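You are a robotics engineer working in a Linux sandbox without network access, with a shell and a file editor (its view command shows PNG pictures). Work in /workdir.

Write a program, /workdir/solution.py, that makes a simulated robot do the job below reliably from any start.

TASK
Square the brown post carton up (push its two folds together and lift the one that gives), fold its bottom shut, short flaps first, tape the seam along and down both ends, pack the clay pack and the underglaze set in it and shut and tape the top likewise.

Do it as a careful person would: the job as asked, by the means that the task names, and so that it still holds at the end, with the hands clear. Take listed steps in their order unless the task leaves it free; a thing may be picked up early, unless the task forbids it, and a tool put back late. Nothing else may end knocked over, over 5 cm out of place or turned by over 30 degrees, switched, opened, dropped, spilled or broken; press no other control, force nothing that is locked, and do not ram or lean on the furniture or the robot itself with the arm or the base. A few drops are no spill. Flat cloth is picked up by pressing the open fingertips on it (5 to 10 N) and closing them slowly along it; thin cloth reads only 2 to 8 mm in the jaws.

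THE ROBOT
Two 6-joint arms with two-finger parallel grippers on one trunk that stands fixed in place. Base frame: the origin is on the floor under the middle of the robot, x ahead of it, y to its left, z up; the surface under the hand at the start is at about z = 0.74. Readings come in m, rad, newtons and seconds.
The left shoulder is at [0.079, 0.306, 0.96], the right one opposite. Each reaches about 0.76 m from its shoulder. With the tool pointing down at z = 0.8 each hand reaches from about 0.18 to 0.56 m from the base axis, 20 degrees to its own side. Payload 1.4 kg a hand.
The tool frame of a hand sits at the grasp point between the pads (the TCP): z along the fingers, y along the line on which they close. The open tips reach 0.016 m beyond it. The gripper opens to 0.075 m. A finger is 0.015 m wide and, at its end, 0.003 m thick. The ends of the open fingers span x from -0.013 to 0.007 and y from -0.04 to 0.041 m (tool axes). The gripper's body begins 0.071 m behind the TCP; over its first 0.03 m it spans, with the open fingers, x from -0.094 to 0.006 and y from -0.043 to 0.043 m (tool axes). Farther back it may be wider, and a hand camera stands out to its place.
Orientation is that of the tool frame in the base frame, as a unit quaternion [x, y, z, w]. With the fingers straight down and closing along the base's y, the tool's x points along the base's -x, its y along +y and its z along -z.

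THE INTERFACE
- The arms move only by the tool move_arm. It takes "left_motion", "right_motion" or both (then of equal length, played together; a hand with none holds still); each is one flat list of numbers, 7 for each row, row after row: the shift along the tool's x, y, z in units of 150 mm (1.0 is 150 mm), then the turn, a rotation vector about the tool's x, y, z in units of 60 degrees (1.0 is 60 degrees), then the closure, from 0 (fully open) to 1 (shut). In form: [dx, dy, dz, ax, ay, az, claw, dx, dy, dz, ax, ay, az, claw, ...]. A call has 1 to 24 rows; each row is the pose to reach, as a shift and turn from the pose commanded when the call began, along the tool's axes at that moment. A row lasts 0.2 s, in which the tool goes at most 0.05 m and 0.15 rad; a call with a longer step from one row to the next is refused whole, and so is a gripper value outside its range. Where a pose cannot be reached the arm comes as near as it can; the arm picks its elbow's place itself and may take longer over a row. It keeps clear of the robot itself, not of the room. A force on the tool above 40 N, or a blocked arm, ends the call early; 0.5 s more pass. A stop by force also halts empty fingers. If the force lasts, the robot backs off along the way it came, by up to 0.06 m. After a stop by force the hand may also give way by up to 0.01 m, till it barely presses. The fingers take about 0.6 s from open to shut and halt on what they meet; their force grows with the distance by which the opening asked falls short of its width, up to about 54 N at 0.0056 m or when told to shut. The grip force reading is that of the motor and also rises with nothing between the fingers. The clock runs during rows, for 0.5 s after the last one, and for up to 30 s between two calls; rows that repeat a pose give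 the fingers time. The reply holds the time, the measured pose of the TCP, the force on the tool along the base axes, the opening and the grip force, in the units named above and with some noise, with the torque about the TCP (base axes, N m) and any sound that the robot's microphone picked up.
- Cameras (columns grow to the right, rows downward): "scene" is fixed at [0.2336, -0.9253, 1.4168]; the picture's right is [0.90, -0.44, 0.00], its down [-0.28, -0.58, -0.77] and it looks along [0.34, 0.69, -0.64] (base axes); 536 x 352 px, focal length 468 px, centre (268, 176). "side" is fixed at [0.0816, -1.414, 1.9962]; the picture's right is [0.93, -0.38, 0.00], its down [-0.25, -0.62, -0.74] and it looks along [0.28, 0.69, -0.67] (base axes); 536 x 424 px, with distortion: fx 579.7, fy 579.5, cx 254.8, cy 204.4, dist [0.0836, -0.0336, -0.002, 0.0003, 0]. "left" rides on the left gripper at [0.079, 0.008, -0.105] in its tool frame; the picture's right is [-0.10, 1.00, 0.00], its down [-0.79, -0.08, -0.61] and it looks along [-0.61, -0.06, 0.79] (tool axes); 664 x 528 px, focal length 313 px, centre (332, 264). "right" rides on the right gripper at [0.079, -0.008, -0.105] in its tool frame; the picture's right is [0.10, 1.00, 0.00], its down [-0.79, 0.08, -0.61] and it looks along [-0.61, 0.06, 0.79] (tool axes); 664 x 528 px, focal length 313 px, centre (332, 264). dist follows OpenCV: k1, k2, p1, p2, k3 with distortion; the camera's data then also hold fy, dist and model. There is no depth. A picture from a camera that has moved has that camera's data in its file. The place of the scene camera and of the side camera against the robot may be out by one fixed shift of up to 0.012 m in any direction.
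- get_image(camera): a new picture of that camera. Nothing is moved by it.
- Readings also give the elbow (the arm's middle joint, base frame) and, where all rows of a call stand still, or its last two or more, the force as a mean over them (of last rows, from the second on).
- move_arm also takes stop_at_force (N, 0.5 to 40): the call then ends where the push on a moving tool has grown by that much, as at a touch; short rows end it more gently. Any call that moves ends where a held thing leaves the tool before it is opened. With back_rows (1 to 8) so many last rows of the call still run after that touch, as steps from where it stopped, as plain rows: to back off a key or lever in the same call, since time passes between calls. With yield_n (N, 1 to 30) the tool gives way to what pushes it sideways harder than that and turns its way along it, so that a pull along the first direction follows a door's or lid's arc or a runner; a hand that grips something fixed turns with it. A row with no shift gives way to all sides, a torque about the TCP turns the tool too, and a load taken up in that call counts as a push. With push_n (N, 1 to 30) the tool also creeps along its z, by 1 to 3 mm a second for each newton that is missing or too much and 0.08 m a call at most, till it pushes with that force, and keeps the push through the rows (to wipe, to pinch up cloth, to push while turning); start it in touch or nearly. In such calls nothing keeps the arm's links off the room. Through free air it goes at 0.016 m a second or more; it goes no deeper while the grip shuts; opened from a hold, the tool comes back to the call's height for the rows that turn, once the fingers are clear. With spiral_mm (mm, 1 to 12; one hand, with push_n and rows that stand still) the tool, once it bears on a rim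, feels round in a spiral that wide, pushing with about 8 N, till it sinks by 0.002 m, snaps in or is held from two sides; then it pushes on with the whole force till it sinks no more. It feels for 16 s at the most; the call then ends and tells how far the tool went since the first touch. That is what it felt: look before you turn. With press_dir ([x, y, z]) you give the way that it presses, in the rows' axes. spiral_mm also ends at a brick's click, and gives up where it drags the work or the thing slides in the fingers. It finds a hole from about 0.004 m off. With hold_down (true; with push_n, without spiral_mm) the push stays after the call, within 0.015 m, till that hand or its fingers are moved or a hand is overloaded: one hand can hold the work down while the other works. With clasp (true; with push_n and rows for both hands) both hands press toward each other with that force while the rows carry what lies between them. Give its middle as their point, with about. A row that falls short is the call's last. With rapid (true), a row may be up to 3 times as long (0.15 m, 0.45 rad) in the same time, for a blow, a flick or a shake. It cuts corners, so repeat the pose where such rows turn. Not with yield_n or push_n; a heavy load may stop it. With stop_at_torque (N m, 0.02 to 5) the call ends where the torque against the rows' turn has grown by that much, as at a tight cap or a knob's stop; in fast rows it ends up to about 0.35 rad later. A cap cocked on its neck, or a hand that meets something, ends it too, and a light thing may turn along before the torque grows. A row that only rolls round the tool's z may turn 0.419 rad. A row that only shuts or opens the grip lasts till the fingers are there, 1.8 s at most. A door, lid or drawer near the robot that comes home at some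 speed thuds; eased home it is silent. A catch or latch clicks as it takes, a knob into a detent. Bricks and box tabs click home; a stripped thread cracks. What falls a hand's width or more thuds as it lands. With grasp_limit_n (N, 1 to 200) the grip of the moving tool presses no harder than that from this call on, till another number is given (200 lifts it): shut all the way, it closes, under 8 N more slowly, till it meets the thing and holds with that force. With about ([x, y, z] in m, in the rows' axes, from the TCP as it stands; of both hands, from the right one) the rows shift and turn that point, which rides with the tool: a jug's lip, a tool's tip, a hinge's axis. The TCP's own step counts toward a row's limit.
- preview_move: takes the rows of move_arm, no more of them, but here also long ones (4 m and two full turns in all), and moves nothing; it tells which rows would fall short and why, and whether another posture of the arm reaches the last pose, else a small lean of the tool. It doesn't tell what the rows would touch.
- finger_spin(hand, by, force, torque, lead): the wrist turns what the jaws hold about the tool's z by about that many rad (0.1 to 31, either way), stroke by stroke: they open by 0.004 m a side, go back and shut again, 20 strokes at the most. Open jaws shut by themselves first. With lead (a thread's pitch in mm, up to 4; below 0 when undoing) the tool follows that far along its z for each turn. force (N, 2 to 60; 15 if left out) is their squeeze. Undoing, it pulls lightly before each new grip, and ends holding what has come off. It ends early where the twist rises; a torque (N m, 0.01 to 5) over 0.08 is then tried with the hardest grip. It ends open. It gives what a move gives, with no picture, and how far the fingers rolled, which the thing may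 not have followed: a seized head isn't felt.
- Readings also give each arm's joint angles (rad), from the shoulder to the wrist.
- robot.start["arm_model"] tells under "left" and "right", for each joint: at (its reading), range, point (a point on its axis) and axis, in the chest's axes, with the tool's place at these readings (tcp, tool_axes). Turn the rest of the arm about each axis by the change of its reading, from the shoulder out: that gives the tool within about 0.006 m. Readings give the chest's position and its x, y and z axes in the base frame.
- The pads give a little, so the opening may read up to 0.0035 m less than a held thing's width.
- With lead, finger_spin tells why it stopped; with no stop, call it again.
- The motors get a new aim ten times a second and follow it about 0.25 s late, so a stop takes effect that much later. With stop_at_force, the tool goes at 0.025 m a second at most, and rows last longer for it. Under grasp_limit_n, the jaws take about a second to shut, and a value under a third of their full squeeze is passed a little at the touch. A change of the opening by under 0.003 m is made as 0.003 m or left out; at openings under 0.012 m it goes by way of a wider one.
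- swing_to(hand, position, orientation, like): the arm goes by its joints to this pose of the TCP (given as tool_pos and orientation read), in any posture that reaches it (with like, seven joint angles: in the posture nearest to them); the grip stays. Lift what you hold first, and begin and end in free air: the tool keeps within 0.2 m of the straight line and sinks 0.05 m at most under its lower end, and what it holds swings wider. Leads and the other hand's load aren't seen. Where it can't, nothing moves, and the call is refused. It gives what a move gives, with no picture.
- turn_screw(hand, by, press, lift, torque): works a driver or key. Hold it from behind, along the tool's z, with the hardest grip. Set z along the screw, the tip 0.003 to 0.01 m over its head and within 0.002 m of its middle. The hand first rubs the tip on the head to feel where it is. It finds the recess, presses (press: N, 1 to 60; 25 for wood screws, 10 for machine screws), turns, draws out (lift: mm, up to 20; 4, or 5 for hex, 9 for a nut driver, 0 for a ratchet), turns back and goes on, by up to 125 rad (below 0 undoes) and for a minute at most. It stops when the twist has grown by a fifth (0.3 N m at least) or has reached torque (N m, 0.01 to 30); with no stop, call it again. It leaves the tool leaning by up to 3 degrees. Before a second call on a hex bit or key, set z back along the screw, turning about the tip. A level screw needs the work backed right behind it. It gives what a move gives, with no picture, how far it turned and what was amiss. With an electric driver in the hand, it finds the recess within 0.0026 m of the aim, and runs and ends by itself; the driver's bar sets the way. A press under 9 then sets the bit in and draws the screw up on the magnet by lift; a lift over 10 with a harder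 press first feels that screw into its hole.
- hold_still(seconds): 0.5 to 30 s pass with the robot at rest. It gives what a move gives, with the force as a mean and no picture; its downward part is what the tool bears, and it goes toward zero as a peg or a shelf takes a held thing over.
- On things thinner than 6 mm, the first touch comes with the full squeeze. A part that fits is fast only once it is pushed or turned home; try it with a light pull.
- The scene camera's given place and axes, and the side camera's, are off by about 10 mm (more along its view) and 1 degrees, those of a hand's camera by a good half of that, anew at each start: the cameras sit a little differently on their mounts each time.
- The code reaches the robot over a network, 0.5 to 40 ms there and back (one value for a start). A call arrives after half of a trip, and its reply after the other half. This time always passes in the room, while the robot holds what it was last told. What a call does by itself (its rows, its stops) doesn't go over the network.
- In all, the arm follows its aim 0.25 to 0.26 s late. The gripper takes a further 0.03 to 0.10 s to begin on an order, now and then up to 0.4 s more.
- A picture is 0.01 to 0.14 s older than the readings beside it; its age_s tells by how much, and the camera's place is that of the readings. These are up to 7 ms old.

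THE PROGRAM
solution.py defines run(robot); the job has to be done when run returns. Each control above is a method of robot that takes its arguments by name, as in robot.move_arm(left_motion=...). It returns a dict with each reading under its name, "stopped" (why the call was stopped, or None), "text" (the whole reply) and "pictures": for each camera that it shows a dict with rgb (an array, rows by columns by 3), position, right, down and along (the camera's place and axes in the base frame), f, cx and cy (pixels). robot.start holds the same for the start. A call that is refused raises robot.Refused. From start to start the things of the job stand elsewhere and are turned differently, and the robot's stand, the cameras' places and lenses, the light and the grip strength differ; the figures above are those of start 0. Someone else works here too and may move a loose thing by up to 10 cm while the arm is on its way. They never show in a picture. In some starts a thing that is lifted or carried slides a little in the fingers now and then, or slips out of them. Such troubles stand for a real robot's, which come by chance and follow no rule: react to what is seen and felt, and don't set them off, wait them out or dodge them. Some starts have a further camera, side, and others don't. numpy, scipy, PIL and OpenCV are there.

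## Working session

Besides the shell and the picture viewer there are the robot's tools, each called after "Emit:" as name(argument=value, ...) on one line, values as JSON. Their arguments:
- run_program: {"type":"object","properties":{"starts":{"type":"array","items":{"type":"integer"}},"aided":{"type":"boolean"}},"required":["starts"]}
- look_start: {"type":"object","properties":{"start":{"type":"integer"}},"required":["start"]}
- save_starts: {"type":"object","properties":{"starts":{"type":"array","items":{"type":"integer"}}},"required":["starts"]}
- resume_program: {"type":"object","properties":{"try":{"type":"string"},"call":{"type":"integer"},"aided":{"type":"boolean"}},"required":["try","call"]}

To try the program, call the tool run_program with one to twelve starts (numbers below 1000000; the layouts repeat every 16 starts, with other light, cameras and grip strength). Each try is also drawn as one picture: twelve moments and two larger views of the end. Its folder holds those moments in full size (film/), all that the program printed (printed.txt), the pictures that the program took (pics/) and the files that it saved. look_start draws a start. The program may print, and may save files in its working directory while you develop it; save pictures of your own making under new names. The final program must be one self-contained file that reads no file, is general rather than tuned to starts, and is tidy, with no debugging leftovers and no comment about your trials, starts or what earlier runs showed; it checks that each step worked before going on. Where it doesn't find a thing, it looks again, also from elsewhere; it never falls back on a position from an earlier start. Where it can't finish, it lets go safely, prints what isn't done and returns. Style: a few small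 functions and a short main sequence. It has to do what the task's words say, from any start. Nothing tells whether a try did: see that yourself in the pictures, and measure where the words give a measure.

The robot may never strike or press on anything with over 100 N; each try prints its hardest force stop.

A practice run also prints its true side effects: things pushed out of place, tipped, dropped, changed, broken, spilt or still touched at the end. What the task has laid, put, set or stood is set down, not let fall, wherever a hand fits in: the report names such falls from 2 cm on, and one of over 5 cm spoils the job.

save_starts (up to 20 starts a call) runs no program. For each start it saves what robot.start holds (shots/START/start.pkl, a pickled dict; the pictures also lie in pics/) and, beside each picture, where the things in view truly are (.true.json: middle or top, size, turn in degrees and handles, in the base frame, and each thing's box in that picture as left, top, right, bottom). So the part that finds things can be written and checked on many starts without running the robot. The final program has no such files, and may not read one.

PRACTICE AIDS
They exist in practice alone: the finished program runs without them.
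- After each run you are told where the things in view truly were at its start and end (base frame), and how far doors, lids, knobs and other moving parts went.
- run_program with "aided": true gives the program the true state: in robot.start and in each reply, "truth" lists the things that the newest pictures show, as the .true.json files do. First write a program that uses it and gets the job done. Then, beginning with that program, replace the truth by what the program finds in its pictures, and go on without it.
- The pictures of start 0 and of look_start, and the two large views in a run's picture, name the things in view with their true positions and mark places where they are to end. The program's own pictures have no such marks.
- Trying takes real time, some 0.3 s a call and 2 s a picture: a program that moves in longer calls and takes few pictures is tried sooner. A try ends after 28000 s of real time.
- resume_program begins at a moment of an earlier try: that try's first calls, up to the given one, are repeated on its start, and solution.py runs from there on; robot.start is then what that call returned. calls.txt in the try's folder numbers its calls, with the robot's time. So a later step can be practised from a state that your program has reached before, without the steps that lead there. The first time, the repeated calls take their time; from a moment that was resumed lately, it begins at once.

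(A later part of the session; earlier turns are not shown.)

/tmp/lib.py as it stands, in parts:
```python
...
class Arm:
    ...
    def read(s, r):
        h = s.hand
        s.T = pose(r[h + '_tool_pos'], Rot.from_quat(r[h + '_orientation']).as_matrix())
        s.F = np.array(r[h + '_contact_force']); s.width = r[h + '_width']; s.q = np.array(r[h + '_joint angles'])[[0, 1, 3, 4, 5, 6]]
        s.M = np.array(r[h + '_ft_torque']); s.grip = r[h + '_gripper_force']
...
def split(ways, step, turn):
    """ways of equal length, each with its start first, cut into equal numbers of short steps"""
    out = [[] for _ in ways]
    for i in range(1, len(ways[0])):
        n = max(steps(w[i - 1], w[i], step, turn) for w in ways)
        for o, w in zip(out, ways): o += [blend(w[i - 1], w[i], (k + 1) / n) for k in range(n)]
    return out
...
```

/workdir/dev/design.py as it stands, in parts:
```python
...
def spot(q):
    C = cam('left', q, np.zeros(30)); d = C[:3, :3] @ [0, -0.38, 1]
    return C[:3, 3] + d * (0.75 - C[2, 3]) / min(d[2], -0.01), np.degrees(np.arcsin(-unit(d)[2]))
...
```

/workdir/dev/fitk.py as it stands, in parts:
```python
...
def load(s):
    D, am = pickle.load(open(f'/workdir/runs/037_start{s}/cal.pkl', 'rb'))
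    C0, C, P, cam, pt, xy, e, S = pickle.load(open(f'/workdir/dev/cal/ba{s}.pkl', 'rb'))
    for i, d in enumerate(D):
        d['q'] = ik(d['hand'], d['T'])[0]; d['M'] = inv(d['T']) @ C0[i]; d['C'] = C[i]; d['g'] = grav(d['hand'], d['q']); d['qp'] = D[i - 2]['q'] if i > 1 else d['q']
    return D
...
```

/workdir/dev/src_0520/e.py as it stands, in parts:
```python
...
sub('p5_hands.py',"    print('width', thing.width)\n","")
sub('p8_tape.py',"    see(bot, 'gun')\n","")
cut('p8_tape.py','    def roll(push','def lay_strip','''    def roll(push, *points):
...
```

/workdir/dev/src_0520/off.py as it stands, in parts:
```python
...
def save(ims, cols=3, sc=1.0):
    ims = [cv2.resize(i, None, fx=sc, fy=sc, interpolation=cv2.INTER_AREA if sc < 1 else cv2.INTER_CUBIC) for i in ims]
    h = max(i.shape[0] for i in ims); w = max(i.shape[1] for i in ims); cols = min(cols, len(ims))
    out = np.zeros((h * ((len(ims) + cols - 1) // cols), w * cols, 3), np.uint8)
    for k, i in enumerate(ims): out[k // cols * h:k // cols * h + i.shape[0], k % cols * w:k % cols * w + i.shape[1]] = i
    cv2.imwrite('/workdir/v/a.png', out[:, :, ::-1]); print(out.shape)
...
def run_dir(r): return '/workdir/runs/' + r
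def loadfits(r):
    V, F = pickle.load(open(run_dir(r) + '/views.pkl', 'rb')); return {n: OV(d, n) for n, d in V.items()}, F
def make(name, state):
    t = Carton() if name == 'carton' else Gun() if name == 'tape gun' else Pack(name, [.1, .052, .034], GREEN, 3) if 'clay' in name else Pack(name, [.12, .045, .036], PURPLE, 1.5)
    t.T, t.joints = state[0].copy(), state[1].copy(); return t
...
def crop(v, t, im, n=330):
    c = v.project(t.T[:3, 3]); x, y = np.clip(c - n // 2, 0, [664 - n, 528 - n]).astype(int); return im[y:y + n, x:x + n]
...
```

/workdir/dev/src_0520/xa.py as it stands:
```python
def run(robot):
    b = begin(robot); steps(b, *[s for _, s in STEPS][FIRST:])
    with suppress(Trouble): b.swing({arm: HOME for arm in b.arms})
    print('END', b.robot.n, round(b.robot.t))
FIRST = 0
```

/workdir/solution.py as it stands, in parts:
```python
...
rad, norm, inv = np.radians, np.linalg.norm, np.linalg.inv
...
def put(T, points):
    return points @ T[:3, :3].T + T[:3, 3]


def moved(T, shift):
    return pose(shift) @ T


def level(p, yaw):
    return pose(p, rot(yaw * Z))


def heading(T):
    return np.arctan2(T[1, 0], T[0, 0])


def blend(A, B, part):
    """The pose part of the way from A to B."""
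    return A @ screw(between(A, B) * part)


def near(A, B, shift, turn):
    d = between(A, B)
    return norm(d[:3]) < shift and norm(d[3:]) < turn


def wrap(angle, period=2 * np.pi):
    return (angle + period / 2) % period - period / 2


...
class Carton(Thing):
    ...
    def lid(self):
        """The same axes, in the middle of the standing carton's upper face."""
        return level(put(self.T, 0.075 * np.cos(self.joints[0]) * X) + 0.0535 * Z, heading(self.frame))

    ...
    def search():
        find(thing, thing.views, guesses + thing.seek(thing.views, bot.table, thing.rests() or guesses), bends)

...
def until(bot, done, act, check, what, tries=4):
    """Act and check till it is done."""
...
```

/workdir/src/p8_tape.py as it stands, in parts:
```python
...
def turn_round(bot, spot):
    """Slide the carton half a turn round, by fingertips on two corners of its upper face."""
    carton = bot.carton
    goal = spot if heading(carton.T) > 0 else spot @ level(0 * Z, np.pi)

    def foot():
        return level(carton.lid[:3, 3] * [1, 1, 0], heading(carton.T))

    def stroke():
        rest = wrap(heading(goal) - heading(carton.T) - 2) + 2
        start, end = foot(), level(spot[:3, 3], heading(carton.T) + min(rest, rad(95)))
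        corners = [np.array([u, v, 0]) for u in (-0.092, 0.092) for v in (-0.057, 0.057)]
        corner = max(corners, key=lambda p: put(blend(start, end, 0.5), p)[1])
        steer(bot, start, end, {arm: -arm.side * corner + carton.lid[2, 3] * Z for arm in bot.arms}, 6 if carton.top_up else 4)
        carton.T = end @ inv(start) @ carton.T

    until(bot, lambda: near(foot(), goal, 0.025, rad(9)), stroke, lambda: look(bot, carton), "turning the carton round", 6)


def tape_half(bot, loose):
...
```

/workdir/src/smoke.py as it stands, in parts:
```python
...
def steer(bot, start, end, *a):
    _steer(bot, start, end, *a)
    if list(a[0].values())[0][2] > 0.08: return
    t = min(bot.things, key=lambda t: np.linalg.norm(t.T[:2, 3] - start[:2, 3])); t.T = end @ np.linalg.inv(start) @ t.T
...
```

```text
Stopped: turning the carton round did not work. Not done: taping its top, putting the tape gun back.

start 70: the program ran to its end; ended at 1422 s after 870 calls; force stops 0; side effects: none; picture: runs/103_start70/film.png
truly, at the start (base frame, m): brown post carton middle [0.502, -0.086, 0.742], turned -76.0 degrees; clay pack middle [0.5, 0.28, 0.757], turned -119.0 degrees; brown post carton inside top [0.458, -0.097, 0.818], turned -76.0 degrees; underglaze set middle [0.577, 0.129, 0.758], turned 162.0 degrees; brown post carton front bottom flap middle [0.415, -0.108, 0.742], turned to 0.0 degrees (shut 90.0, open 0.0); brown post carton back bottom flap middle [0.452, -0.254, 0.751], turned to 0.0 degrees (shut 90.0, open 0.0); brown post carton left bottom flap middle [0.411, -0.073, 0.748], turned to 0.0 degrees (shut 90.0, open 0.0); brown post carton right bottom flap middle [0.464, -0.287, 0.744], turned to -0.0 degrees (shut 90.0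, open 0.0); brown post carton left wall middle [0.493, -0.052, 0.748], turned to 2.0 degrees (shut 90.0, open 0.0); brown post carton back wall middle [0.538, -0.232, 0.751], turned to 178.0 degrees (shut 90.0, open 0.0); brown post carton right wall middle [0.547, -0.266, 0.744], turned to 2.0 degrees (shut 90.0, open 0.0); brown post carton front top flap middle [0.588, -0.065, 0.742], turned to 0.0 degrees (shut 90.0, open 0.0); brown post carton left top flap middle [0.575, -0.032, 0.748], turned to 0.0 degrees (shut 90.0, open 0.0); brown post carton back top flap middle [0.624, -0.21, 0.751], turned to 0.0 degrees (shut 90.0, open 0.0); brown post carton right top flap middle [0.629, -0.245, 0.744], turned to -0.0 degrees (shut 90.0, open 0.0); red tape gun middle [0.508, -0.452, 0.769], turned 18.0 degrees
truly, at the end (base frame, m): brown post carton middle [0.525, -0.022, 0.792], turned -97.0 degrees; clay pack middle [0.49, -0.004, 0.763], turned -97.0 degrees; underglaze set middle [0.422, 0.007, 0.765], turned -98.0 degrees; brown post carton right top flap middle [0.439, -0.085, 0.839], turned to 90.0 degrees (shut 90.0, open 0.0); brown post carton left top flap middle [0.458, 0.061, 0.839], turned to 90.0 degrees (shut 90.0, open 0.0); brown post carton back top flap middle [0.411, -0.007, 0.843], turned to 90.3 degrees (shut 90.0, open 0.0); brown post carton right wall middle [0.434, -0.123, 0.792], turned to 89.9 degrees (shut 90.0, open 0.0); brown post carton left wall middle [0.463, 0.099, 0.792], turned to 89.9 degrees (shut 90.0, open 0.0); brown post carton front top flap middle [0.487, -0.017, 0.843], turned to 90.3 degrees (shut 90.0, open 0.0); brown post carton back wall middle [0.373, -0.002, 0.792], turned to 90.1 degrees (shut 90.0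, open 0.0); brown post carton right bottom flap middle [0.439, -0.085, 0.745], turned to 89.7 degrees (shut 90.0, open 0.0); brown post carton left bottom flap middle [0.458, 0.061, 0.745], turned to 89.7 degrees (shut 90.0, open 0.0); brown post carton back bottom flap middle [0.411, -0.007, 0.742], turned to 90.0 degrees (shut 90.0, open 0.0); brown post carton front bottom flap middle [0.487, -0.017, 0.742], turned to 90.0 degrees (shut 90.0, open 0.0)
truly, parts that move: brown post carton front bottom flap turns from 90 (shut) to 0 (open) degrees: 0 at the start, -0.1 to 90.3 on the way, 90 at the end; brown post carton back bottom flap turns from 90 (shut) to 0 (open) degrees: 0 at the start, -9.6 to 90.3 on the way, 90 at the end; brown post carton left bottom flap turns from 90 (shut) to 0 (open) degrees: 0 at the start, -0.1 to 142.6 on the way, 89.7 at the end; brown post carton right bottom flap turns from 90 (shut) to 0 (open) degrees: -0 at the start, -0 to 144.5 on the way, 89.7 at the end; brown post carton left wall turns from 90 (shut) to 0 (open) degrees: 2 at the start, 2 to 133.6 on the way, 89.9 at the end; brown post carton back wall turns from 90 (shut) to 0 (open) degrees: 178 at the start, 46.4 to 178 on the way, 90.1 at the end; brown post carton right wall turns from 90 (shut) to 0 (open) degrees: 2 at the start, 2 to 133.6 on the way, 89.9 at the end; brown post carton front top flap turns from 90 (shut) to 0 (open) degrees: 0 at the start, -1.9 to 90.3 on the way, 90.3 at the end
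moving the clay pack aside: stopped in row 1 (left hand): the held thing left the tool; the commanded pose is now the measured one
taping: the tape tore too early
The carton is packed, shut and taped.

start 71: the program ran to its end; ended at 1572 s after 963 calls; force stops 0; side effects: none; picture: runs/103_start71/film.png
truly, at the start (base frame, m): brown post carton middle [0.432, -0.096, 0.742], turned -58.0 degrees; clay pack middle [0.42, 0.115, 0.757], turned 57.0 degrees; brown post carton inside top [0.394, -0.119, 0.818], turned -58.0 degrees; underglaze set middle [0.615, 0.062, 0.758], turned 113.0 degrees; brown post carton front bottom flap middle [0.356, -0.142, 0.742], turned to 0.0 degrees (shut 90.0, open 0.0); brown post carton left bottom flap middle [0.341, -0.11, 0.748], turned to 0.0 degrees (shut 90.0, open 0.0); brown post carton back bottom flap middle [0.435, -0.27, 0.751], turned to 0.0 degrees (shut 90.0, open 0.0); brown post carton left wall middle [0.414, -0.066, 0.748], turned to 2.0 degrees (shut 90.0, open 0.0); brown post carton back wall middle [0.511, -0.223, 0.751], turned to 178.0 degrees (shut 90.0, open 0.0); brown post carton left top flap middle [0.486, -0.021, 0.748], turned to 0.0 degrees (shut 90.0, open 0.0); brown post carton front top flap middle [0.508, -0.049, 0.742], turned to 0.0 degrees (shut 90.0, open 0.0); brown post carton back top flap middle [0.586, -0.177, 0.751], turned to 0.0 degrees (shut 90.0, open 0.0); red tape gun middle [0.508, -0.523, 0.769], turned 10.0 degrees
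truly, at the end (base frame, m): brown post carton middle [0.534, -0.023, 0.792], turned -99.0 degrees; clay pack middle [0.497, -0.004, 0.764], turned -99.0 degrees; brown post carton inside top [0.458, -0.011, 0.748], turned -99.0 degrees; underglaze set middle [0.431, 0.003, 0.765], turned -100.0 degrees; brown post carton right top flap middle [0.447, -0.084, 0.839], turned to 90.0 degrees (shut 90.0, open 0.0); brown post carton left top flap middle [0.47, 0.061, 0.839], turned to 90.0 degrees (shut 90.0, open 0.0); brown post carton back top flap middle [0.42, -0.005, 0.843], turned to 90.3 degrees (shut 90.0, open 0.0); brown post carton right wall middle [0.441, -0.122, 0.792], turned to 89.8 degrees (shut 90.0, open 0.0); brown post carton front top flap middle [0.496, -0.017, 0.843], turned to 90.3 degrees (shut 90.0, open 0.0); brown post carton left wall middle [0.476, 0.099, 0.792], turned to 89.8 degrees (shut 90.0, open 0.0); brown post carton back wall middle [0.382, 0.001, 0.792], turned to 90.2 degrees (shut 90.0, open 0.0); brown post carton left bottom flap middle [0.47, 0.061, 0.745], turned to 89.7 degrees (shut 90.0, open 0.0); brown post carton back bottom flap middle [0.42, -0.005, 0.742], turned to 90.0 degrees (shut 90.0, open 0.0); brown post carton front bottom flap middle [0.496, -0.017, 0.742], turned to 90.0 degrees (shut 90.0, open 0.0)
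truly, parts that move: brown post carton front bottom flap turns from 90 (shut) to 0 (open) degrees: 0 at the start, -0.1 to 90.3 on the way, 90 at the end; brown post carton left bottom flap turns from 90 (shut) to 0 (open) degrees: 0 at the start, 0 to 143.2 on the way, 89.7 at the end; brown post carton back bottom flap turns from 90 (shut) to 0 (open) degrees: 0 at the start, -9.6 to 90.3 on the way, 90 at the end; brown post carton left wall turns from 90 (shut) to 0 (open) degrees: 2 at the start, 2 to 134.7 on the way, 89.8 at the end; brown post carton back wall turns from 90 (shut) to 0 (open) degrees: 178 at the start, 45.3 to 178 on the way, 90.2 at the end; brown post carton left top flap turns from 90 (shut) to 0 (open) degrees: 0 at the start, 0 to 136.4 on the way, 90 at the end; brown post carton front top flap turns from 90 (shut) to 0 (open) degrees: 0 at the start, -2.2 to 90.3 on the way, 90.3 at the end; brown post carton back top flap turns from 90 (shut) to 0 (open) degrees: 0 at the start, -10.7 to 90.3 on the way, 90.3 at the end
taping: the tape tore too early
taping: stopped in row 2 (right hand): the arm was blocked; the commanded pose is now the measured one
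taping: stopped in row 9 (right hand): the held thing left the tool; the commanded pose is now the measured one
The carton is packed, shut and taped.
```

```bash
cd /workdir; cat > dev/ends.py <<'E'
import glob, sys, json, cv2, numpy as np
rows=[]
for d in sys.argv[1:]:
    P=sorted(glob.glob(f'/workdir/runs/{d}/pics/*.png'), key=lambda f:int(f.split('/')[-1].split('_')[0]))
    k=max(i for i,f in enumerate(P) if f.endswith('left.png')); ims=[]
    for f in P[k:k+2]:
        j=json.load(open(f[:-3]+'json')); im=cv2.imread(f)
        p=np.array([0.45,-0.025,0.80])-j['position']; u=np.array([p@j['right'],p@j['down']])/(p@j['along'])*j['f']+[j['cx'],j['cy']]
        x,y=np.clip(u-[130,115],0,[664-260,528-230]).astype(int); ims.append(cv2.resize(im[y:y+230,x:x+260][::-1,::-1],None,fx=.82,fy=.82,interpolation=cv2.INTER_AREA))
    im=np.hstack(ims); cv2.putText(im,d[-2:] if len(d)<12 else d[9:],(3,18),0,0.6,(255,255,255),2); rows.append(im)
while len(rows)%3: rows.append(0*rows[0])
cv2.imwrite('/workdir/v/a.png',np.vstack([np.hstack(rows[i:i+3]) for i in range(0,len(rows),3)]))
E
python3 dev/ends.py $(cd runs; ls -d 103_*)
```

```text
(no output)
```

View /workdir/v/a.png

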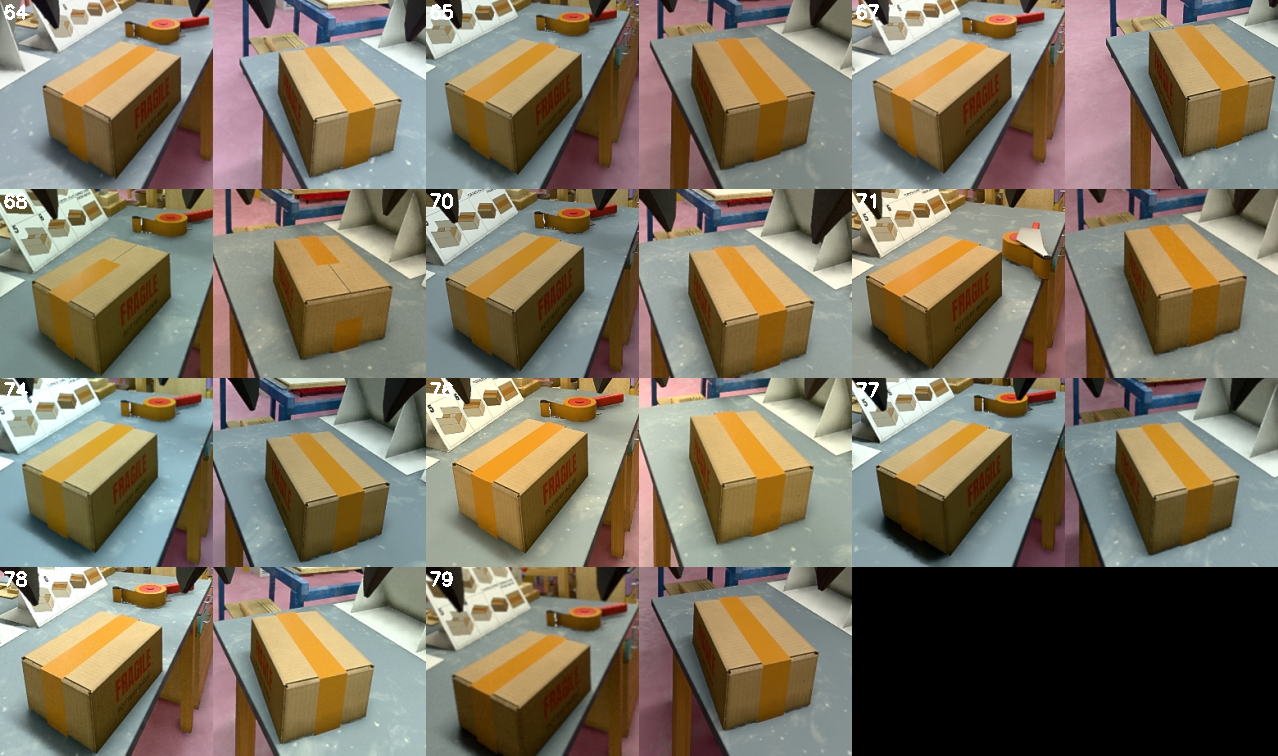

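```bash
cd /workdir/src; python3 - <<'E'
s=open('p8_tape.py').read()
old=s[s.index('    def stroke():'):s.index('    until(bot, lambda: near(foot()')]
new='''    def stroke():
        """The soft arms trail their aim, so they are sent a little beyond it."""
        turn = min(wrap(heading(goal) - heading(carton.T) - 2) + 2, rad(92))
        start, end = foot(), level(spot[:3, 3], heading(carton.T) + turn)
        beyond = end @ level(0 * Z, np.sign(turn) * rad(8 if carton.top_up else 5))
        corners = [np.array([u, v, 0]) for u in (-0.092, 0.092) for v in (-0.057, 0.057)]
        corner = max(corners, key=lambda p: put(blend(start, beyond, 0.5), p)[1])
        steer(bot, start, beyond, {arm: -arm.side * corner + carton.lid[2, 3] * Z for arm in bot.arms}, 6 if carton.top_up else 4)
        carton.T = end @ inv(start) @ carton.T

'''
open('p8_tape.py','w').write(s.replace(old,new))
E
python3 mk.py xa.py; LAY=5 timeout 300 python3 smoke.py | tail -4 | cut -c1-150; python3 mk.py; awk 'length>130' ../solution.py | wc -l
python3 - <<'E'
from off import *
import re
ims=[]
for r in '098_start33 098_start36 098_start40 102_start50 102_start51 102_start59'.split():
    n=int(re.search(r'CK tape_seam (\d+)',open(run_dir(r)+'/log.txt').read())[1]); V,F=loadfits(r)
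    f=[f for f in F if f[1][-1]==n][-1]; t=make(f[0],f[3]); t.T=moved(t.T,-0.06*Z)
    ims+=[crop(V[k],t,V[k].rgb,250)[::-1,::-1] for k in f[1][-2:]]
save(ims,6,0.82)
E
```

```text
END 537 952
smoke ok 952
0
(410, 1230, 3)
```

View /workdir/v/a.png

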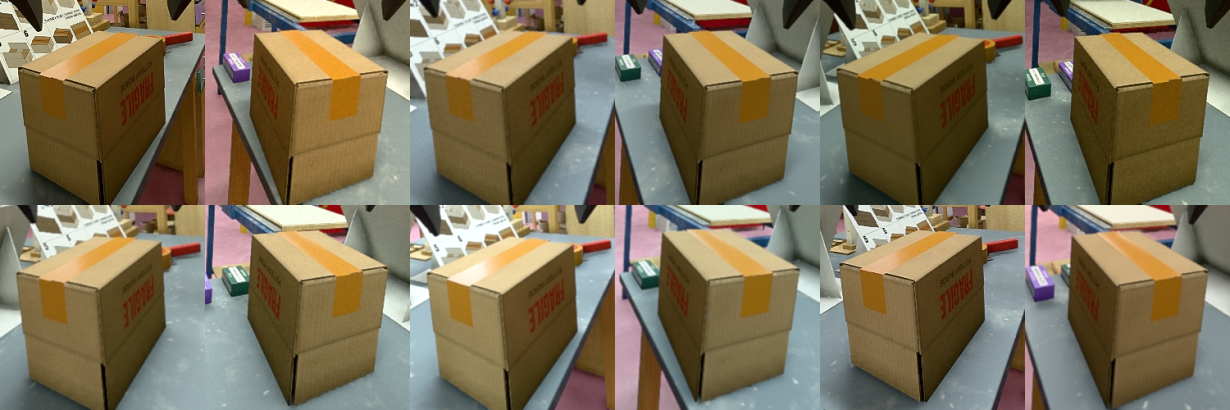

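```bash
cd /workdir; cp solution.py dev/final_1150.py; grep -c "RESUME\|dev layer" solution.py; tail -22 solution.py
```

```text
0


# ---------------------------------------------------------------- the job

STEPS = [("finding the things", get_bearings), ("making room", make_room), ("squaring the carton up", square_up),
         ("standing it bottom up", bottom_up), ("folding its bottom shut", shut_flaps), ("taping its bottom", tape_seam),
         ("turning it over", turn_over), ("packing it", fill), ("folding its top shut", shut_flaps),
         ("taping its top", tape_seam), ("putting the tape gun back", tidy_gun)]


def run(robot):
    bot = Bot(robot)
    for k, (_, step) in enumerate(STEPS):
        try:
            step(bot)
        except (Trouble, ValueError) as trouble:
            print(f"Stopped: {trouble}. Not done: {', '.join(what for what, _ in STEPS[k:])}.")
            withdraw(bot)
            return
    with suppress(Trouble):
        bot.swing({arm: HOME for arm in bot.arms})
    print("The carton is packed, shut and taped.")
```

Emit:
run_program(starts=[83,84,80,82,85,86,87,88,89,91,93,97])

```text
start 83: the program ran to its end; ended at 1156 s after 684 calls; force stops 0; side effects: post gun on the floor; picture: runs/104_start83/film.png
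truly, at the start (base frame, m): brown post carton middle [0.525, -0.16, 0.742], turned -90.0 degrees; clay pack middle [0.399, 0.032, 0.757], turned 96.0 degrees; brown post carton inside top [0.48, -0.16, 0.818], turned -90.0 degrees; underglaze set middle [0.585, 0.172, 0.758], turned 21.0 degrees; brown post carton front bottom flap middle [0.436, -0.16, 0.742], turned to 0.0 degrees (shut 90.0, open 0.0); brown post carton left bottom flap middle [0.44, -0.125, 0.748], turned to 0.0 degrees (shut 90.0, open 0.0); brown post carton back bottom flap middle [0.436, -0.31, 0.751], turned to 0.0 degrees (shut 90.0, open 0.0); brown post carton left wall middle [0.525, -0.125, 0.748], turned to 2.0 degrees (shut 90.0, open 0.0); brown post carton back wall middle [0.525, -0.31, 0.751], turned to 178.0 degrees (shut 90.0, open 0.0); brown post carton right wall middle [0.525, -0.345, 0.744], turned to 2.0 degrees (shut 90.0, open 0.0); brown post carton front top flap middle [0.614, -0.16, 0.742], turned to 0.0 degrees (shut 90.0, open 0.0); brown post carton left top flap middle [0.61, -0.125, 0.748], turned to 0.0 degrees (shut 90.0, open 0.0); brown post carton back top flap middle [0.614, -0.31, 0.751], turned to 0.0 degrees (shut 90.0, open 0.0); brown post carton right top flap middle [0.61, -0.345, 0.744], turned to -0.0 degrees (shut 90.0, open 0.0)
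truly, at the end (base frame, m): brown post carton middle [0.528, -0.017, 0.866], turned 89.0 degrees; clay pack middle [0.404, 0.249, 0.757], turned 90.0 degrees; brown post carton inside top [0.451, -0.015, 0.911], turned 89.0 degrees; underglaze set middle [0.502, 0.25, 0.758], turned -89.0 degrees; brown post carton left bottom flap middle [0.448, -0.091, 0.913], turned to 90.0 degrees (shut 90.0, open 0.0); brown post carton right bottom flap middle [0.453, 0.057, 0.913], turned to 90.0 degrees (shut 90.0, open 0.0); brown post carton left wall middle [0.448, -0.129, 0.866], turned to 91.4 degrees (shut 90.0, open 0.0); brown post carton right wall middle [0.453, 0.095, 0.866], turned to 91.4 degrees (shut 90.0, open 0.0); brown post carton back bottom flap middle [0.412, -0.018, 0.917], turned to 90.3 degrees (shut 90.0, open 0.0); brown post carton front bottom flap middle [0.489, -0.016, 0.917], turned to 90.3 degrees (shut 90.0, open 0.0); brown post carton left top flap middle [0.448, -0.128, 0.782], turned to 0.9 degrees (shut 90.0, open 0.0); brown post carton right top flap middle [0.453, 0.095, 0.782], turned to 0.0 degrees (shut 90.0, open 0.0); brown post carton back wall middle [0.374, -0.017, 0.866], turned to 88.6 degrees (shut 90.0, open 0.0)
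truly, parts that move: brown post carton front bottom flap turns from 90 (shut) to 0 (open) degrees: 0 at the start, -1.9 to 90.3 on the way, 90.3 at the end; brown post carton left bottom flap turns from 90 (shut) to 0 (open) degrees: 0 at the start, -0.4 to 143.1 on the way, 90 at the end; brown post carton back bottom flap turns from 90 (shut) to 0 (open) degrees: 0 at the start, -9.7 to 90.3 on the way, 90.3 at the end; brown post carton left wall turns from 90 (shut) to 0 (open) degrees: 2 at the start, 2 to 133.7 on the way, 91.4 at the end; brown post carton back wall turns from 90 (shut) to 0 (open) degrees: 178 at the start, 46.3 to 178 on the way, 88.6 at the end; brown post carton right wall turns from 90 (shut) to 0 (open) degrees: 2 at the start, 2 to 133.7 on the way, 91.4 at the end; brown post carton front top flap turns from 90 (shut) to 0 (open) degrees: 0 at the start, -4.3 to 5.7 on the way, 0.2 at the end; brown post carton left top flap turns from 90 (shut) to 0 (open) degrees: 0 at the start, 0 to 0.9 on the way, 0.9 at the end
taping: stopped (right hand): the held thing left the tool; the commanded pose is now the measured one
taping: the tape gun was not found
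taping: the tape gun was not found
taping: the tape gun was not found
taping: the tape gun was not found
taping: the tape gun was not found
Stopped: taping did not work. Not done: taping its bottom, turning it over, packing it, folding its top shut, taping its top, putting the tape gun back.

start 84: the program ran to its end; ended at 1512 s after 880 calls; force stops 0; side effects: none; picture: runs/104_start84/film.png
truly, at the start (base frame, m): brown post carton middle [0.503, -0.067, 0.742], turned -91.0 degrees; clay pack middle [0.441, 0.291, 0.757], turned -136.0 degrees; brown post carton inside top [0.459, -0.066, 0.818], turned -91.0 degrees; underglaze set middle [0.432, 0.163, 0.758], turned 16.0 degrees; brown post carton back bottom flap middle [0.411, -0.215, 0.751], turned to 0.0 degrees (shut 90.0, open 0.0); brown post carton front bottom flap middle [0.415, -0.065, 0.742], turned to 0.0 degrees (shut 90.0, open 0.0); brown post carton left bottom flap middle [0.419, -0.03, 0.748], turned to 0.0 degrees (shut 90.0, open 0.0); brown post carton right bottom flap middle [0.414, -0.25, 0.744], turned to -0.0 degrees (shut 90.0, open 0.0); brown post carton back wall middle [0.5, -0.217, 0.751], turned to 178.0 degrees (shut 90.0, open 0.0); brown post carton left wall middle [0.504, -0.032, 0.748], turned to 2.0 degrees (shut 90.0, open 0.0); brown post carton right wall middle [0.499, -0.252, 0.744], turned to 2.0 degrees (shut 90.0, open 0.0); brown post carton back top flap middle [0.589, -0.219, 0.751], turned to 0.0 degrees (shut 90.0, open 0.0); brown post carton front top flap middle [0.592, -0.069, 0.742], turned to 0.0 degrees (shut 90.0, open 0.0); brown post carton left top flap middle [0.589, -0.034, 0.748], turned to 0.0 degrees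 (shut 90.0, open 0.0); brown post carton right top flap middle [0.584, -0.254, 0.744], turned to -0.0 degrees (shut 90.0, open 0.0)
truly, at the end (base frame, m): brown post carton middle [0.524, -0.016, 0.792], turned -91.0 degrees; brown post carton inside top [0.448, -0.015, 0.748], turned -91.0 degrees; underglaze set middle [0.418, -0.003, 0.765], turned 89.0 degrees; brown post carton right top flap middle [0.446, -0.089, 0.839], turned to 90.0 degrees (shut 90.0, open 0.0); brown post carton back top flap middle [0.409, -0.016, 0.843], turned to 90.3 degrees (shut 90.0, open 0.0); brown post carton left top flap middle [0.448, 0.058, 0.839], turned to 90.0 degrees (shut 90.0, open 0.0); brown post carton right wall middle [0.446, -0.127, 0.792], turned to 89.4 degrees (shut 90.0, open 0.0); brown post carton front top flap middle [0.486, -0.015, 0.843], turned to 90.3 degrees (shut 90.0, open 0.0); brown post carton left wall middle [0.448, 0.096, 0.792], turned to 89.4 degrees (shut 90.0, open 0.0); brown post carton back wall middle [0.371, -0.015, 0.792], turned to 90.6 degrees (shut 90.0, open 0.0); brown post carton right bottom flap middle [0.446, -0.089, 0.745], turned to 89.7 degrees (shut 90.0, open 0.0); brown post carton left bottom flap middle [0.448, 0.058, 0.745], turned to 89.7 degrees (shut 90.0, open 0.0); brown post carton back bottom flap middle [0.409, -0.016, 0.742], turned to 90.0 degrees (shut 90.0, open 0.0); brown post carton front bottom flap middle [0.486, -0.015, 0.742], turned to 90.0 degrees (shut 90.0, open 0.0)
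truly, parts that move: brown post carton back bottom flap turns from 90 (shut) to 0 (open) degrees: 0 at the start, -11.1 to 90.3 on the way, 90 at the end; brown post carton front bottom flap turns from 90 (shut) to 0 (open) degrees: 0 at the start, -0.6 to 90.3 on the way, 90 at the end; brown post carton left bottom flap turns from 90 (shut) to 0 (open) degrees: 0 at the start, 0 to 143.3 on the way, 89.7 at the end; brown post carton right bottom flap turns from 90 (shut) to 0 (open) degrees: -0 at the start, -0 to 144.3 on the way, 89.7 at the end; brown post carton back wall turns from 90 (shut) to 0 (open) degrees: 178 at the start, 47 to 178 on the way, 90.6 at the end; brown post carton left wall turns from 90 (shut) to 0 (open) degrees: 2 at the start, 2 to 133 on the way, 89.4 at the end; brown post carton right wall turns from 90 (shut) to 0 (open) degrees: 2 at the start, 2 to 133 on the way, 89.4 at the end; brown post carton back top flap turns from 90 (shut) to 0 (open) degrees: 0 at the start, -9.5 to 90.3 on the way, 90.3 at the end
taping: something is in the way of the tape gun
taping: stopped in row 10 (right hand): the held thing left the tool; the commanded pose is now the measured one
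laying the tape gun in its place: stopped in row 3 (right hand): the held thing left the tool; the commanded pose is now the measured one
The carton is packed, shut and taped.

start 80: the program ran to its end; ended at 1409 s after 838 calls; force stops 0; side effects: none; picture: runs/104_start80/film.png
truly, at the start (base frame, m): brown post carton middle [0.484, -0.213, 0.742], turned -57.0 degrees; clay pack middle [0.518, 0.013, 0.757], turned 63.0 degrees; brown post carton inside top [0.446, -0.237, 0.818], turned -57.0 degrees; underglaze set middle [0.677, -0.013, 0.758], turned 25.0 degrees; brown post carton left bottom flap middle [0.394, -0.23, 0.748], turned to 0.0 degrees (shut 90.0, open 0.0); brown post carton front bottom flap middle [0.409, -0.261, 0.742], turned to 0.0 degrees (shut 90.0, open 0.0); brown post carton left wall middle [0.465, -0.183, 0.748], turned to 2.0 degrees (shut 90.0, open 0.0); brown post carton back bottom flap middle [0.491, -0.387, 0.751], turned to 0.0 degrees (shut 90.0, open 0.0); brown post carton left top flap middle [0.536, -0.137, 0.748], turned to 0.0 degrees (shut 90.0, open 0.0); brown post carton front top flap middle [0.558, -0.164, 0.742], turned to 0.0 degrees (shut 90.0, open 0.0); brown post carton back wall middle [0.566, -0.339, 0.751], turned to 178.0 degrees (shut 90.0, open 0.0); brown post carton back top flap middle [0.64, -0.29, 0.751], turned to 0.0 degrees (shut 90.0, open 0.0)
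truly, at the end (base frame, m): brown post carton middle [0.537, -0.054, 0.792], turned -91.0 degrees; clay pack middle [0.497, -0.04, 0.763], turned 89.0 degrees; brown post carton inside top [0.461, -0.052, 0.748], turned -91.0 degrees; underglaze set middle [0.431, -0.036, 0.765], turned 89.0 degrees; brown post carton right top flap middle [0.459, -0.126, 0.839], turned to 90.0 degrees (shut 90.0, open 0.0); brown post carton back top flap middle [0.422, -0.052, 0.843], turned to 90.3 degrees (shut 90.0, open 0.0); brown post carton front top flap middle [0.499, -0.053, 0.843], turned to 90.3 degrees (shut 90.0, open 0.0); brown post carton back wall middle [0.384, -0.051, 0.792], turned to 90.4 degrees (shut 90.0, open 0.0); brown post carton right wall middle [0.458, -0.164, 0.792], turned to 89.6 degrees (shut 90.0, open 0.0); brown post carton left top flap middle [0.462, 0.021, 0.839], turned to 90.0 degrees (shut 90.0, open 0.0); brown post carton left wall middle [0.463, 0.059, 0.792], turned to 89.6 degrees (shut 90.0, open 0.0); brown post carton back bottom flap middle [0.422, -0.052, 0.742], turned to 90.0 degrees (shut 90.0, open 0.0); brown post carton front bottom flap middle [0.499, -0.053, 0.742], turned to 90.0 degrees (shut 90.0, open 0.0); brown post carton left bottom flap middle [0.462, 0.021, 0.745], turned to 89.7 degrees (shut 90.0, open 0.0)
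truly, parts that move: brown post carton left bottom flap turns from 90 (shut) to 0 (open) degrees: 0 at the start, -0.3 to 140.3 on the way, 89.7 at the end; brown post carton front bottom flap turns from 90 (shut) to 0 (open) degrees: 0 at the start, -0.1 to 90.3 on the way, 90 at the end; brown post carton left wall turns from 90 (shut) to 0 (open) degrees: 2 at the start, 2 to 133.9 on the way, 89.6 at the end; brown post carton back bottom flap turns from 90 (shut) to 0 (open) degrees: 0 at the start, -10.6 to 90.3 on the way, 90 at the end; brown post carton left top flap turns from 90 (shut) to 0 (open) degrees: 0 at the start, 0 to 136.3 on the way, 90 at the end; brown post carton front top flap turns from 90 (shut) to 0 (open) degrees: 0 at the start, -2.5 to 90.3 on the way, 90.3 at the end; brown post carton back wall turns from 90 (shut) to 0 (open) degrees: 178 at the start, 46.1 to 178 on the way, 90.4 at the end; brown post carton back top flap turns from 90 (shut) to 0 (open) degrees: 0 at the start, -9.4 to 90.3 on the way, 90.3 at the end
The carton is packed, shut and taped.

start 82: the program ran to its end; ended at 1702 s after 965 calls; force stops 0; side effects: none; picture: runs/104_start82/film.png
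truly, at the start (base frame, m): clay pack middle [0.457, -0.005, 0.757], turned 34.0 degrees; brown post carton inside top [0.447, -0.225, 0.818], turned -79.0 degrees; underglaze set middle [0.485, 0.131, 0.758], turned -155.0 degrees; brown post carton left bottom flap middle [0.4, -0.198, 0.748], turned to 0.0 degrees (shut 90.0, open 0.0); brown post carton front bottom flap middle [0.403, -0.234, 0.742], turned to 0.0 degrees (shut 90.0, open 0.0); brown post carton left wall middle [0.483, -0.182, 0.748], turned to 2.0 degrees (shut 90.0, open 0.0); brown post carton back bottom flap middle [0.432, -0.381, 0.751], turned to 0.0 degrees (shut 90.0, open 0.0); brown post carton right bottom flap middle [0.443, -0.414, 0.744], turned to -0.0 degrees (shut 90.0, open 0.0); brown post carton back wall middle [0.519, -0.363, 0.751], turned to 178.0 degrees (shut 90.0, open 0.0); brown post carton left top flap middle [0.567, -0.165, 0.748], turned to 0.0 degrees (shut 90.0, open 0.0); brown post carton right wall middle [0.526, -0.398, 0.744], turned to 2.0 degrees (shut 90.0, open 0.0); brown post carton front top flap middle [0.577, -0.199, 0.742], turned to 0.0 degrees (shut 90.0, open 0.0); brown post carton back top flap middle [0.607, -0.346, 0.751], turned to 0.0 degrees (shut 90.0, open 0.0)
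truly, at the end (base frame, m): brown post carton middle [0.528, -0.04, 0.792], turned -91.0 degrees; clay pack middle [0.49, -0.027, 0.763], turned 90.0 degrees; brown post carton inside top [0.452, -0.039, 0.748], turned -91.0 degrees; underglaze set middle [0.422, -0.026, 0.765], turned -91.0 degrees; brown post carton right top flap middle [0.451, -0.114, 0.839], turned to 90.0 degrees (shut 90.0, open 0.0); brown post carton back top flap middle [0.413, -0.04, 0.843], turned to 90.3 degrees (shut 90.0, open 0.0); brown post carton left top flap middle [0.452, 0.034, 0.839], turned to 90.0 degrees (shut 90.0, open 0.0); brown post carton back wall middle [0.375, -0.04, 0.792], turned to 90.5 degrees (shut 90.0, open 0.0); brown post carton front top flap middle [0.49, -0.04, 0.843], turned to 90.3 degrees (shut 90.0, open 0.0); brown post carton right wall middle [0.45, -0.152, 0.792], turned to 89.5 degrees (shut 90.0, open 0.0); brown post carton left wall middle [0.452, 0.072, 0.792], turned to 89.5 degrees (shut 90.0, open 0.0); brown post carton right bottom flap middle [0.451, -0.114, 0.745], turned to 89.7 degrees (shut 90.0, open 0.0); brown post carton back bottom flap middle [0.413, -0.04, 0.742], turned to 90.0 degrees (shut 90.0, open 0.0); brown post carton left bottom flap middle [0.452, 0.034, 0.745], turned to 89.7 degrees (shut 90.0, open 0.0); brown post carton front bottom flap middle [0.49, -0.04, 0.742], turned to 90.0 degrees (shut 90.0, open 0.0)
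truly, parts that move: brown post carton left bottom flap turns from 90 (shut) to 0 (open) degrees: 0 at the start, 0 to 140.9 on the way, 89.7 at the end; brown post carton front bottom flap turns from 90 (shut) to 0 (open) degrees: 0 at the start, -0.1 to 90.3 on the way, 90 at the end; brown post carton left wall turns from 90 (shut) to 0 (open) degrees: 2 at the start, 2 to 134.1 on the way, 89.5 at the end; brown post carton back bottom flap turns from 90 (shut) to 0 (open) degrees: 0 at the start, -11.2 to 90.3 on the way, 90 at the end; brown post carton right bottom flap turns from 90 (shut) to 0 (open) degrees: -0 at the start, -0 to 145.3 on the way, 89.7 at the end; brown post carton back wall turns from 90 (shut) to 0 (open) degrees: 178 at the start, 45.9 to 178 on the way, 90.5 at the end; brown post carton left top flap turns from 90 (shut) to 0 (open) degrees: 0 at the start, 0 to 136.4 on the way, 90 at the end; brown post carton right wall turns from 90 (shut) to 0 (open) degrees: 2 at the start, 2 to 134.1 on the way, 89.5 at the end
taping: stopped in row 1 (right hand): the held thing left the tool; the commanded pose is now the measured one
taping: the tape tore too early
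taping: stopped in row 1 (right hand): the held thing left the tool; the commanded pose is now the measured one
The carton is packed, shut and taped.

start 85: the program ran to its end; ended at 1668 s after 983 calls; force stops 0; side effects: none; picture: runs/104_start85/film.png
truly, at the start (base frame, m): brown post carton middle [0.422, -0.138, 0.742], turned -101.0 degrees; clay pack middle [0.401, 0.082, 0.757], turned 168.0 degrees; brown post carton inside top [0.378, -0.129, 0.818], turned -101.0 degrees; underglaze set middle [0.43, 0.246, 0.758], turned 173.0 degrees; brown post carton front bottom flap middle [0.334, -0.121, 0.742], turned to 0.0 degrees (shut 90.0, open 0.0); brown post carton left bottom flap middle [0.345, -0.087, 0.748], turned to 0.0 degrees (shut 90.0, open 0.0); brown post carton back bottom flap middle [0.305, -0.268, 0.751], turned to 0.0 degrees (shut 90.0, open 0.0); brown post carton left wall middle [0.428, -0.103, 0.748], turned to 2.0 degrees (shut 90.0, open 0.0); brown post carton back wall middle [0.393, -0.285, 0.751], turned to 178.0 degrees (shut 90.0, open 0.0); brown post carton right wall middle [0.386, -0.32, 0.744], turned to 2.0 degrees (shut 90.0, open 0.0); brown post carton left top flap middle [0.512, -0.12, 0.748], turned to 0.0 degrees (shut 90.0, open 0.0); brown post carton front top flap middle [0.509, -0.155, 0.742], turned to 0.0 degrees (shut 90.0, open 0.0); brown post carton back top flap middle [0.48, -0.302, 0.751], turned to 0.0 degrees (shut 90.0, open 0.0); red tape gun middle [0.46, -0.492, 0.769], turned 7.0 degrees
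truly, at the end (base frame, m): brown post carton middle [0.527, -0.017, 0.792], turned -92.0 degrees; clay pack middle [0.484, -0.005, 0.764], turned -91.0 degrees; brown post carton inside top [0.45, -0.015, 0.748], turned -92.0 degrees; underglaze set middle [0.421, -0.003, 0.765], turned -91.0 degrees; brown post carton right top flap middle [0.448, -0.089, 0.839], turned to 90.0 degrees (shut 90.0, open 0.0); brown post carton left top flap middle [0.452, 0.058, 0.839], turned to 90.0 degrees (shut 90.0, open 0.0); brown post carton back top flap middle [0.411, -0.015, 0.843], turned to 90.3 degrees (shut 90.0, open 0.0); brown post carton right wall middle [0.447, -0.128, 0.792], turned to 89.5 degrees (shut 90.0, open 0.0); brown post carton left wall middle [0.453, 0.096, 0.792], turned to 89.5 degrees (shut 90.0, open 0.0); brown post carton front top flap middle [0.489, -0.016, 0.843], turned to 90.3 degrees (shut 90.0, open 0.0); brown post carton back wall middle [0.373, -0.014, 0.792], turned to 90.5 degrees (shut 90.0, open 0.0); brown post carton left bottom flap middle [0.452, 0.058, 0.745], turned to 89.7 degrees (shut 90.0, open 0.0); brown post carton back bottom flap middle [0.411, -0.015, 0.742], turned to 90.0 degrees (shut 90.0, open 0.0); brown post carton front bottom flap middle [0.489, -0.016, 0.742], turned to 90.0 degrees (shut 90.0, open 0.0)
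truly, parts that move: brown post carton front bottom flap turns from 90 (shut) to 0 (open) degrees: 0 at the start, -0.1 to 90.3 on the way, 90 at the end; brown post carton left bottom flap turns from 90 (shut) to 0 (open) degrees: 0 at the start, -0.2 to 143.5 on the way, 89.7 at the end; brown post carton back bottom flap turns from 90 (shut) to 0 (open) degrees: 0 at the start, -9.9 to 90.3 on the way, 90 at the end; brown post carton left wall turns from 90 (shut) to 0 (open) degrees: 2 at the start, 2 to 134.1 on the way, 89.5 at the end; brown post carton back wall turns from 90 (shut) to 0 (open) degrees: 178 at the start, 45.9 to 178 on the way, 90.5 at the end; brown post carton right wall turns from 90 (shut) to 0 (open) degrees: 2 at the start, 2 to 134.1 on the way, 89.5 at the end; brown post carton left top flap turns from 90 (shut) to 0 (open) degrees: 0 at the start, 0 to 136.4 on the way, 90 at the end; brown post carton front top flap turns from 90 (shut) to 0 (open) degrees: 0 at the start, -2.4 to 90.3 on the way, 90.3 at the end
taping: the tape tore too early
taping: stopped in row 23 (right hand): the held thing left the tool; the commanded pose is now the measured one
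laying the tape gun in its place: the tape gun is not in the fingers
laying the tape gun in its place: the tape gun is no longer where it was
taping: stopped in row 11 (right hand): the held thing left the tool; the commanded pose is now the measured one
The carton is packed, shut and taped.

start 86: the program ran to its end; ended at 1151 s after 706 calls; force stops 0; side effects: none; picture: runs/104_start86/film.png
truly, at the start (base frame, m): brown post carton middle [0.502, -0.086, 0.742], turned -76.0 degrees; clay pack middle [0.5, 0.28, 0.757], turned -119.0 degrees; brown post carton inside top [0.458, -0.097, 0.818], turned -76.0 degrees; underglaze set middle [0.577, 0.129, 0.758], turned 162.0 degrees; brown post carton left bottom flap middle [0.411, -0.073, 0.748], turned to 0.0 degrees (shut 90.0, open 0.0); brown post carton front bottom flap middle [0.415, -0.108, 0.742], turned to 0.0 degrees (shut 90.0, open 0.0); brown post carton back bottom flap middle [0.452, -0.254, 0.751], turned to 0.0 degrees (shut 90.0, open 0.0); brown post carton left wall middle [0.493, -0.052, 0.748], turned to 2.0 degrees (shut 90.0, open 0.0); brown post carton back wall middle [0.538, -0.232, 0.751], turned to 178.0 degrees (shut 90.0, open 0.0); brown post carton left top flap middle [0.575, -0.032, 0.748], turned to 0.0 degrees (shut 90.0, open 0.0); brown post carton front top flap middle [0.588, -0.065, 0.742], turned to 0.0 degrees (shut 90.0, open 0.0); brown post carton back top flap middle [0.624, -0.21, 0.751], turned to 0.0 degrees (shut 90.0, open 0.0); brown post carton right top flap middle [0.629, -0.245, 0.744], turned to -0.0 degrees (shut 90.0, open 0.0); red tape gun middle [0.508, -0.452, 0.769], turned 18.0 degrees
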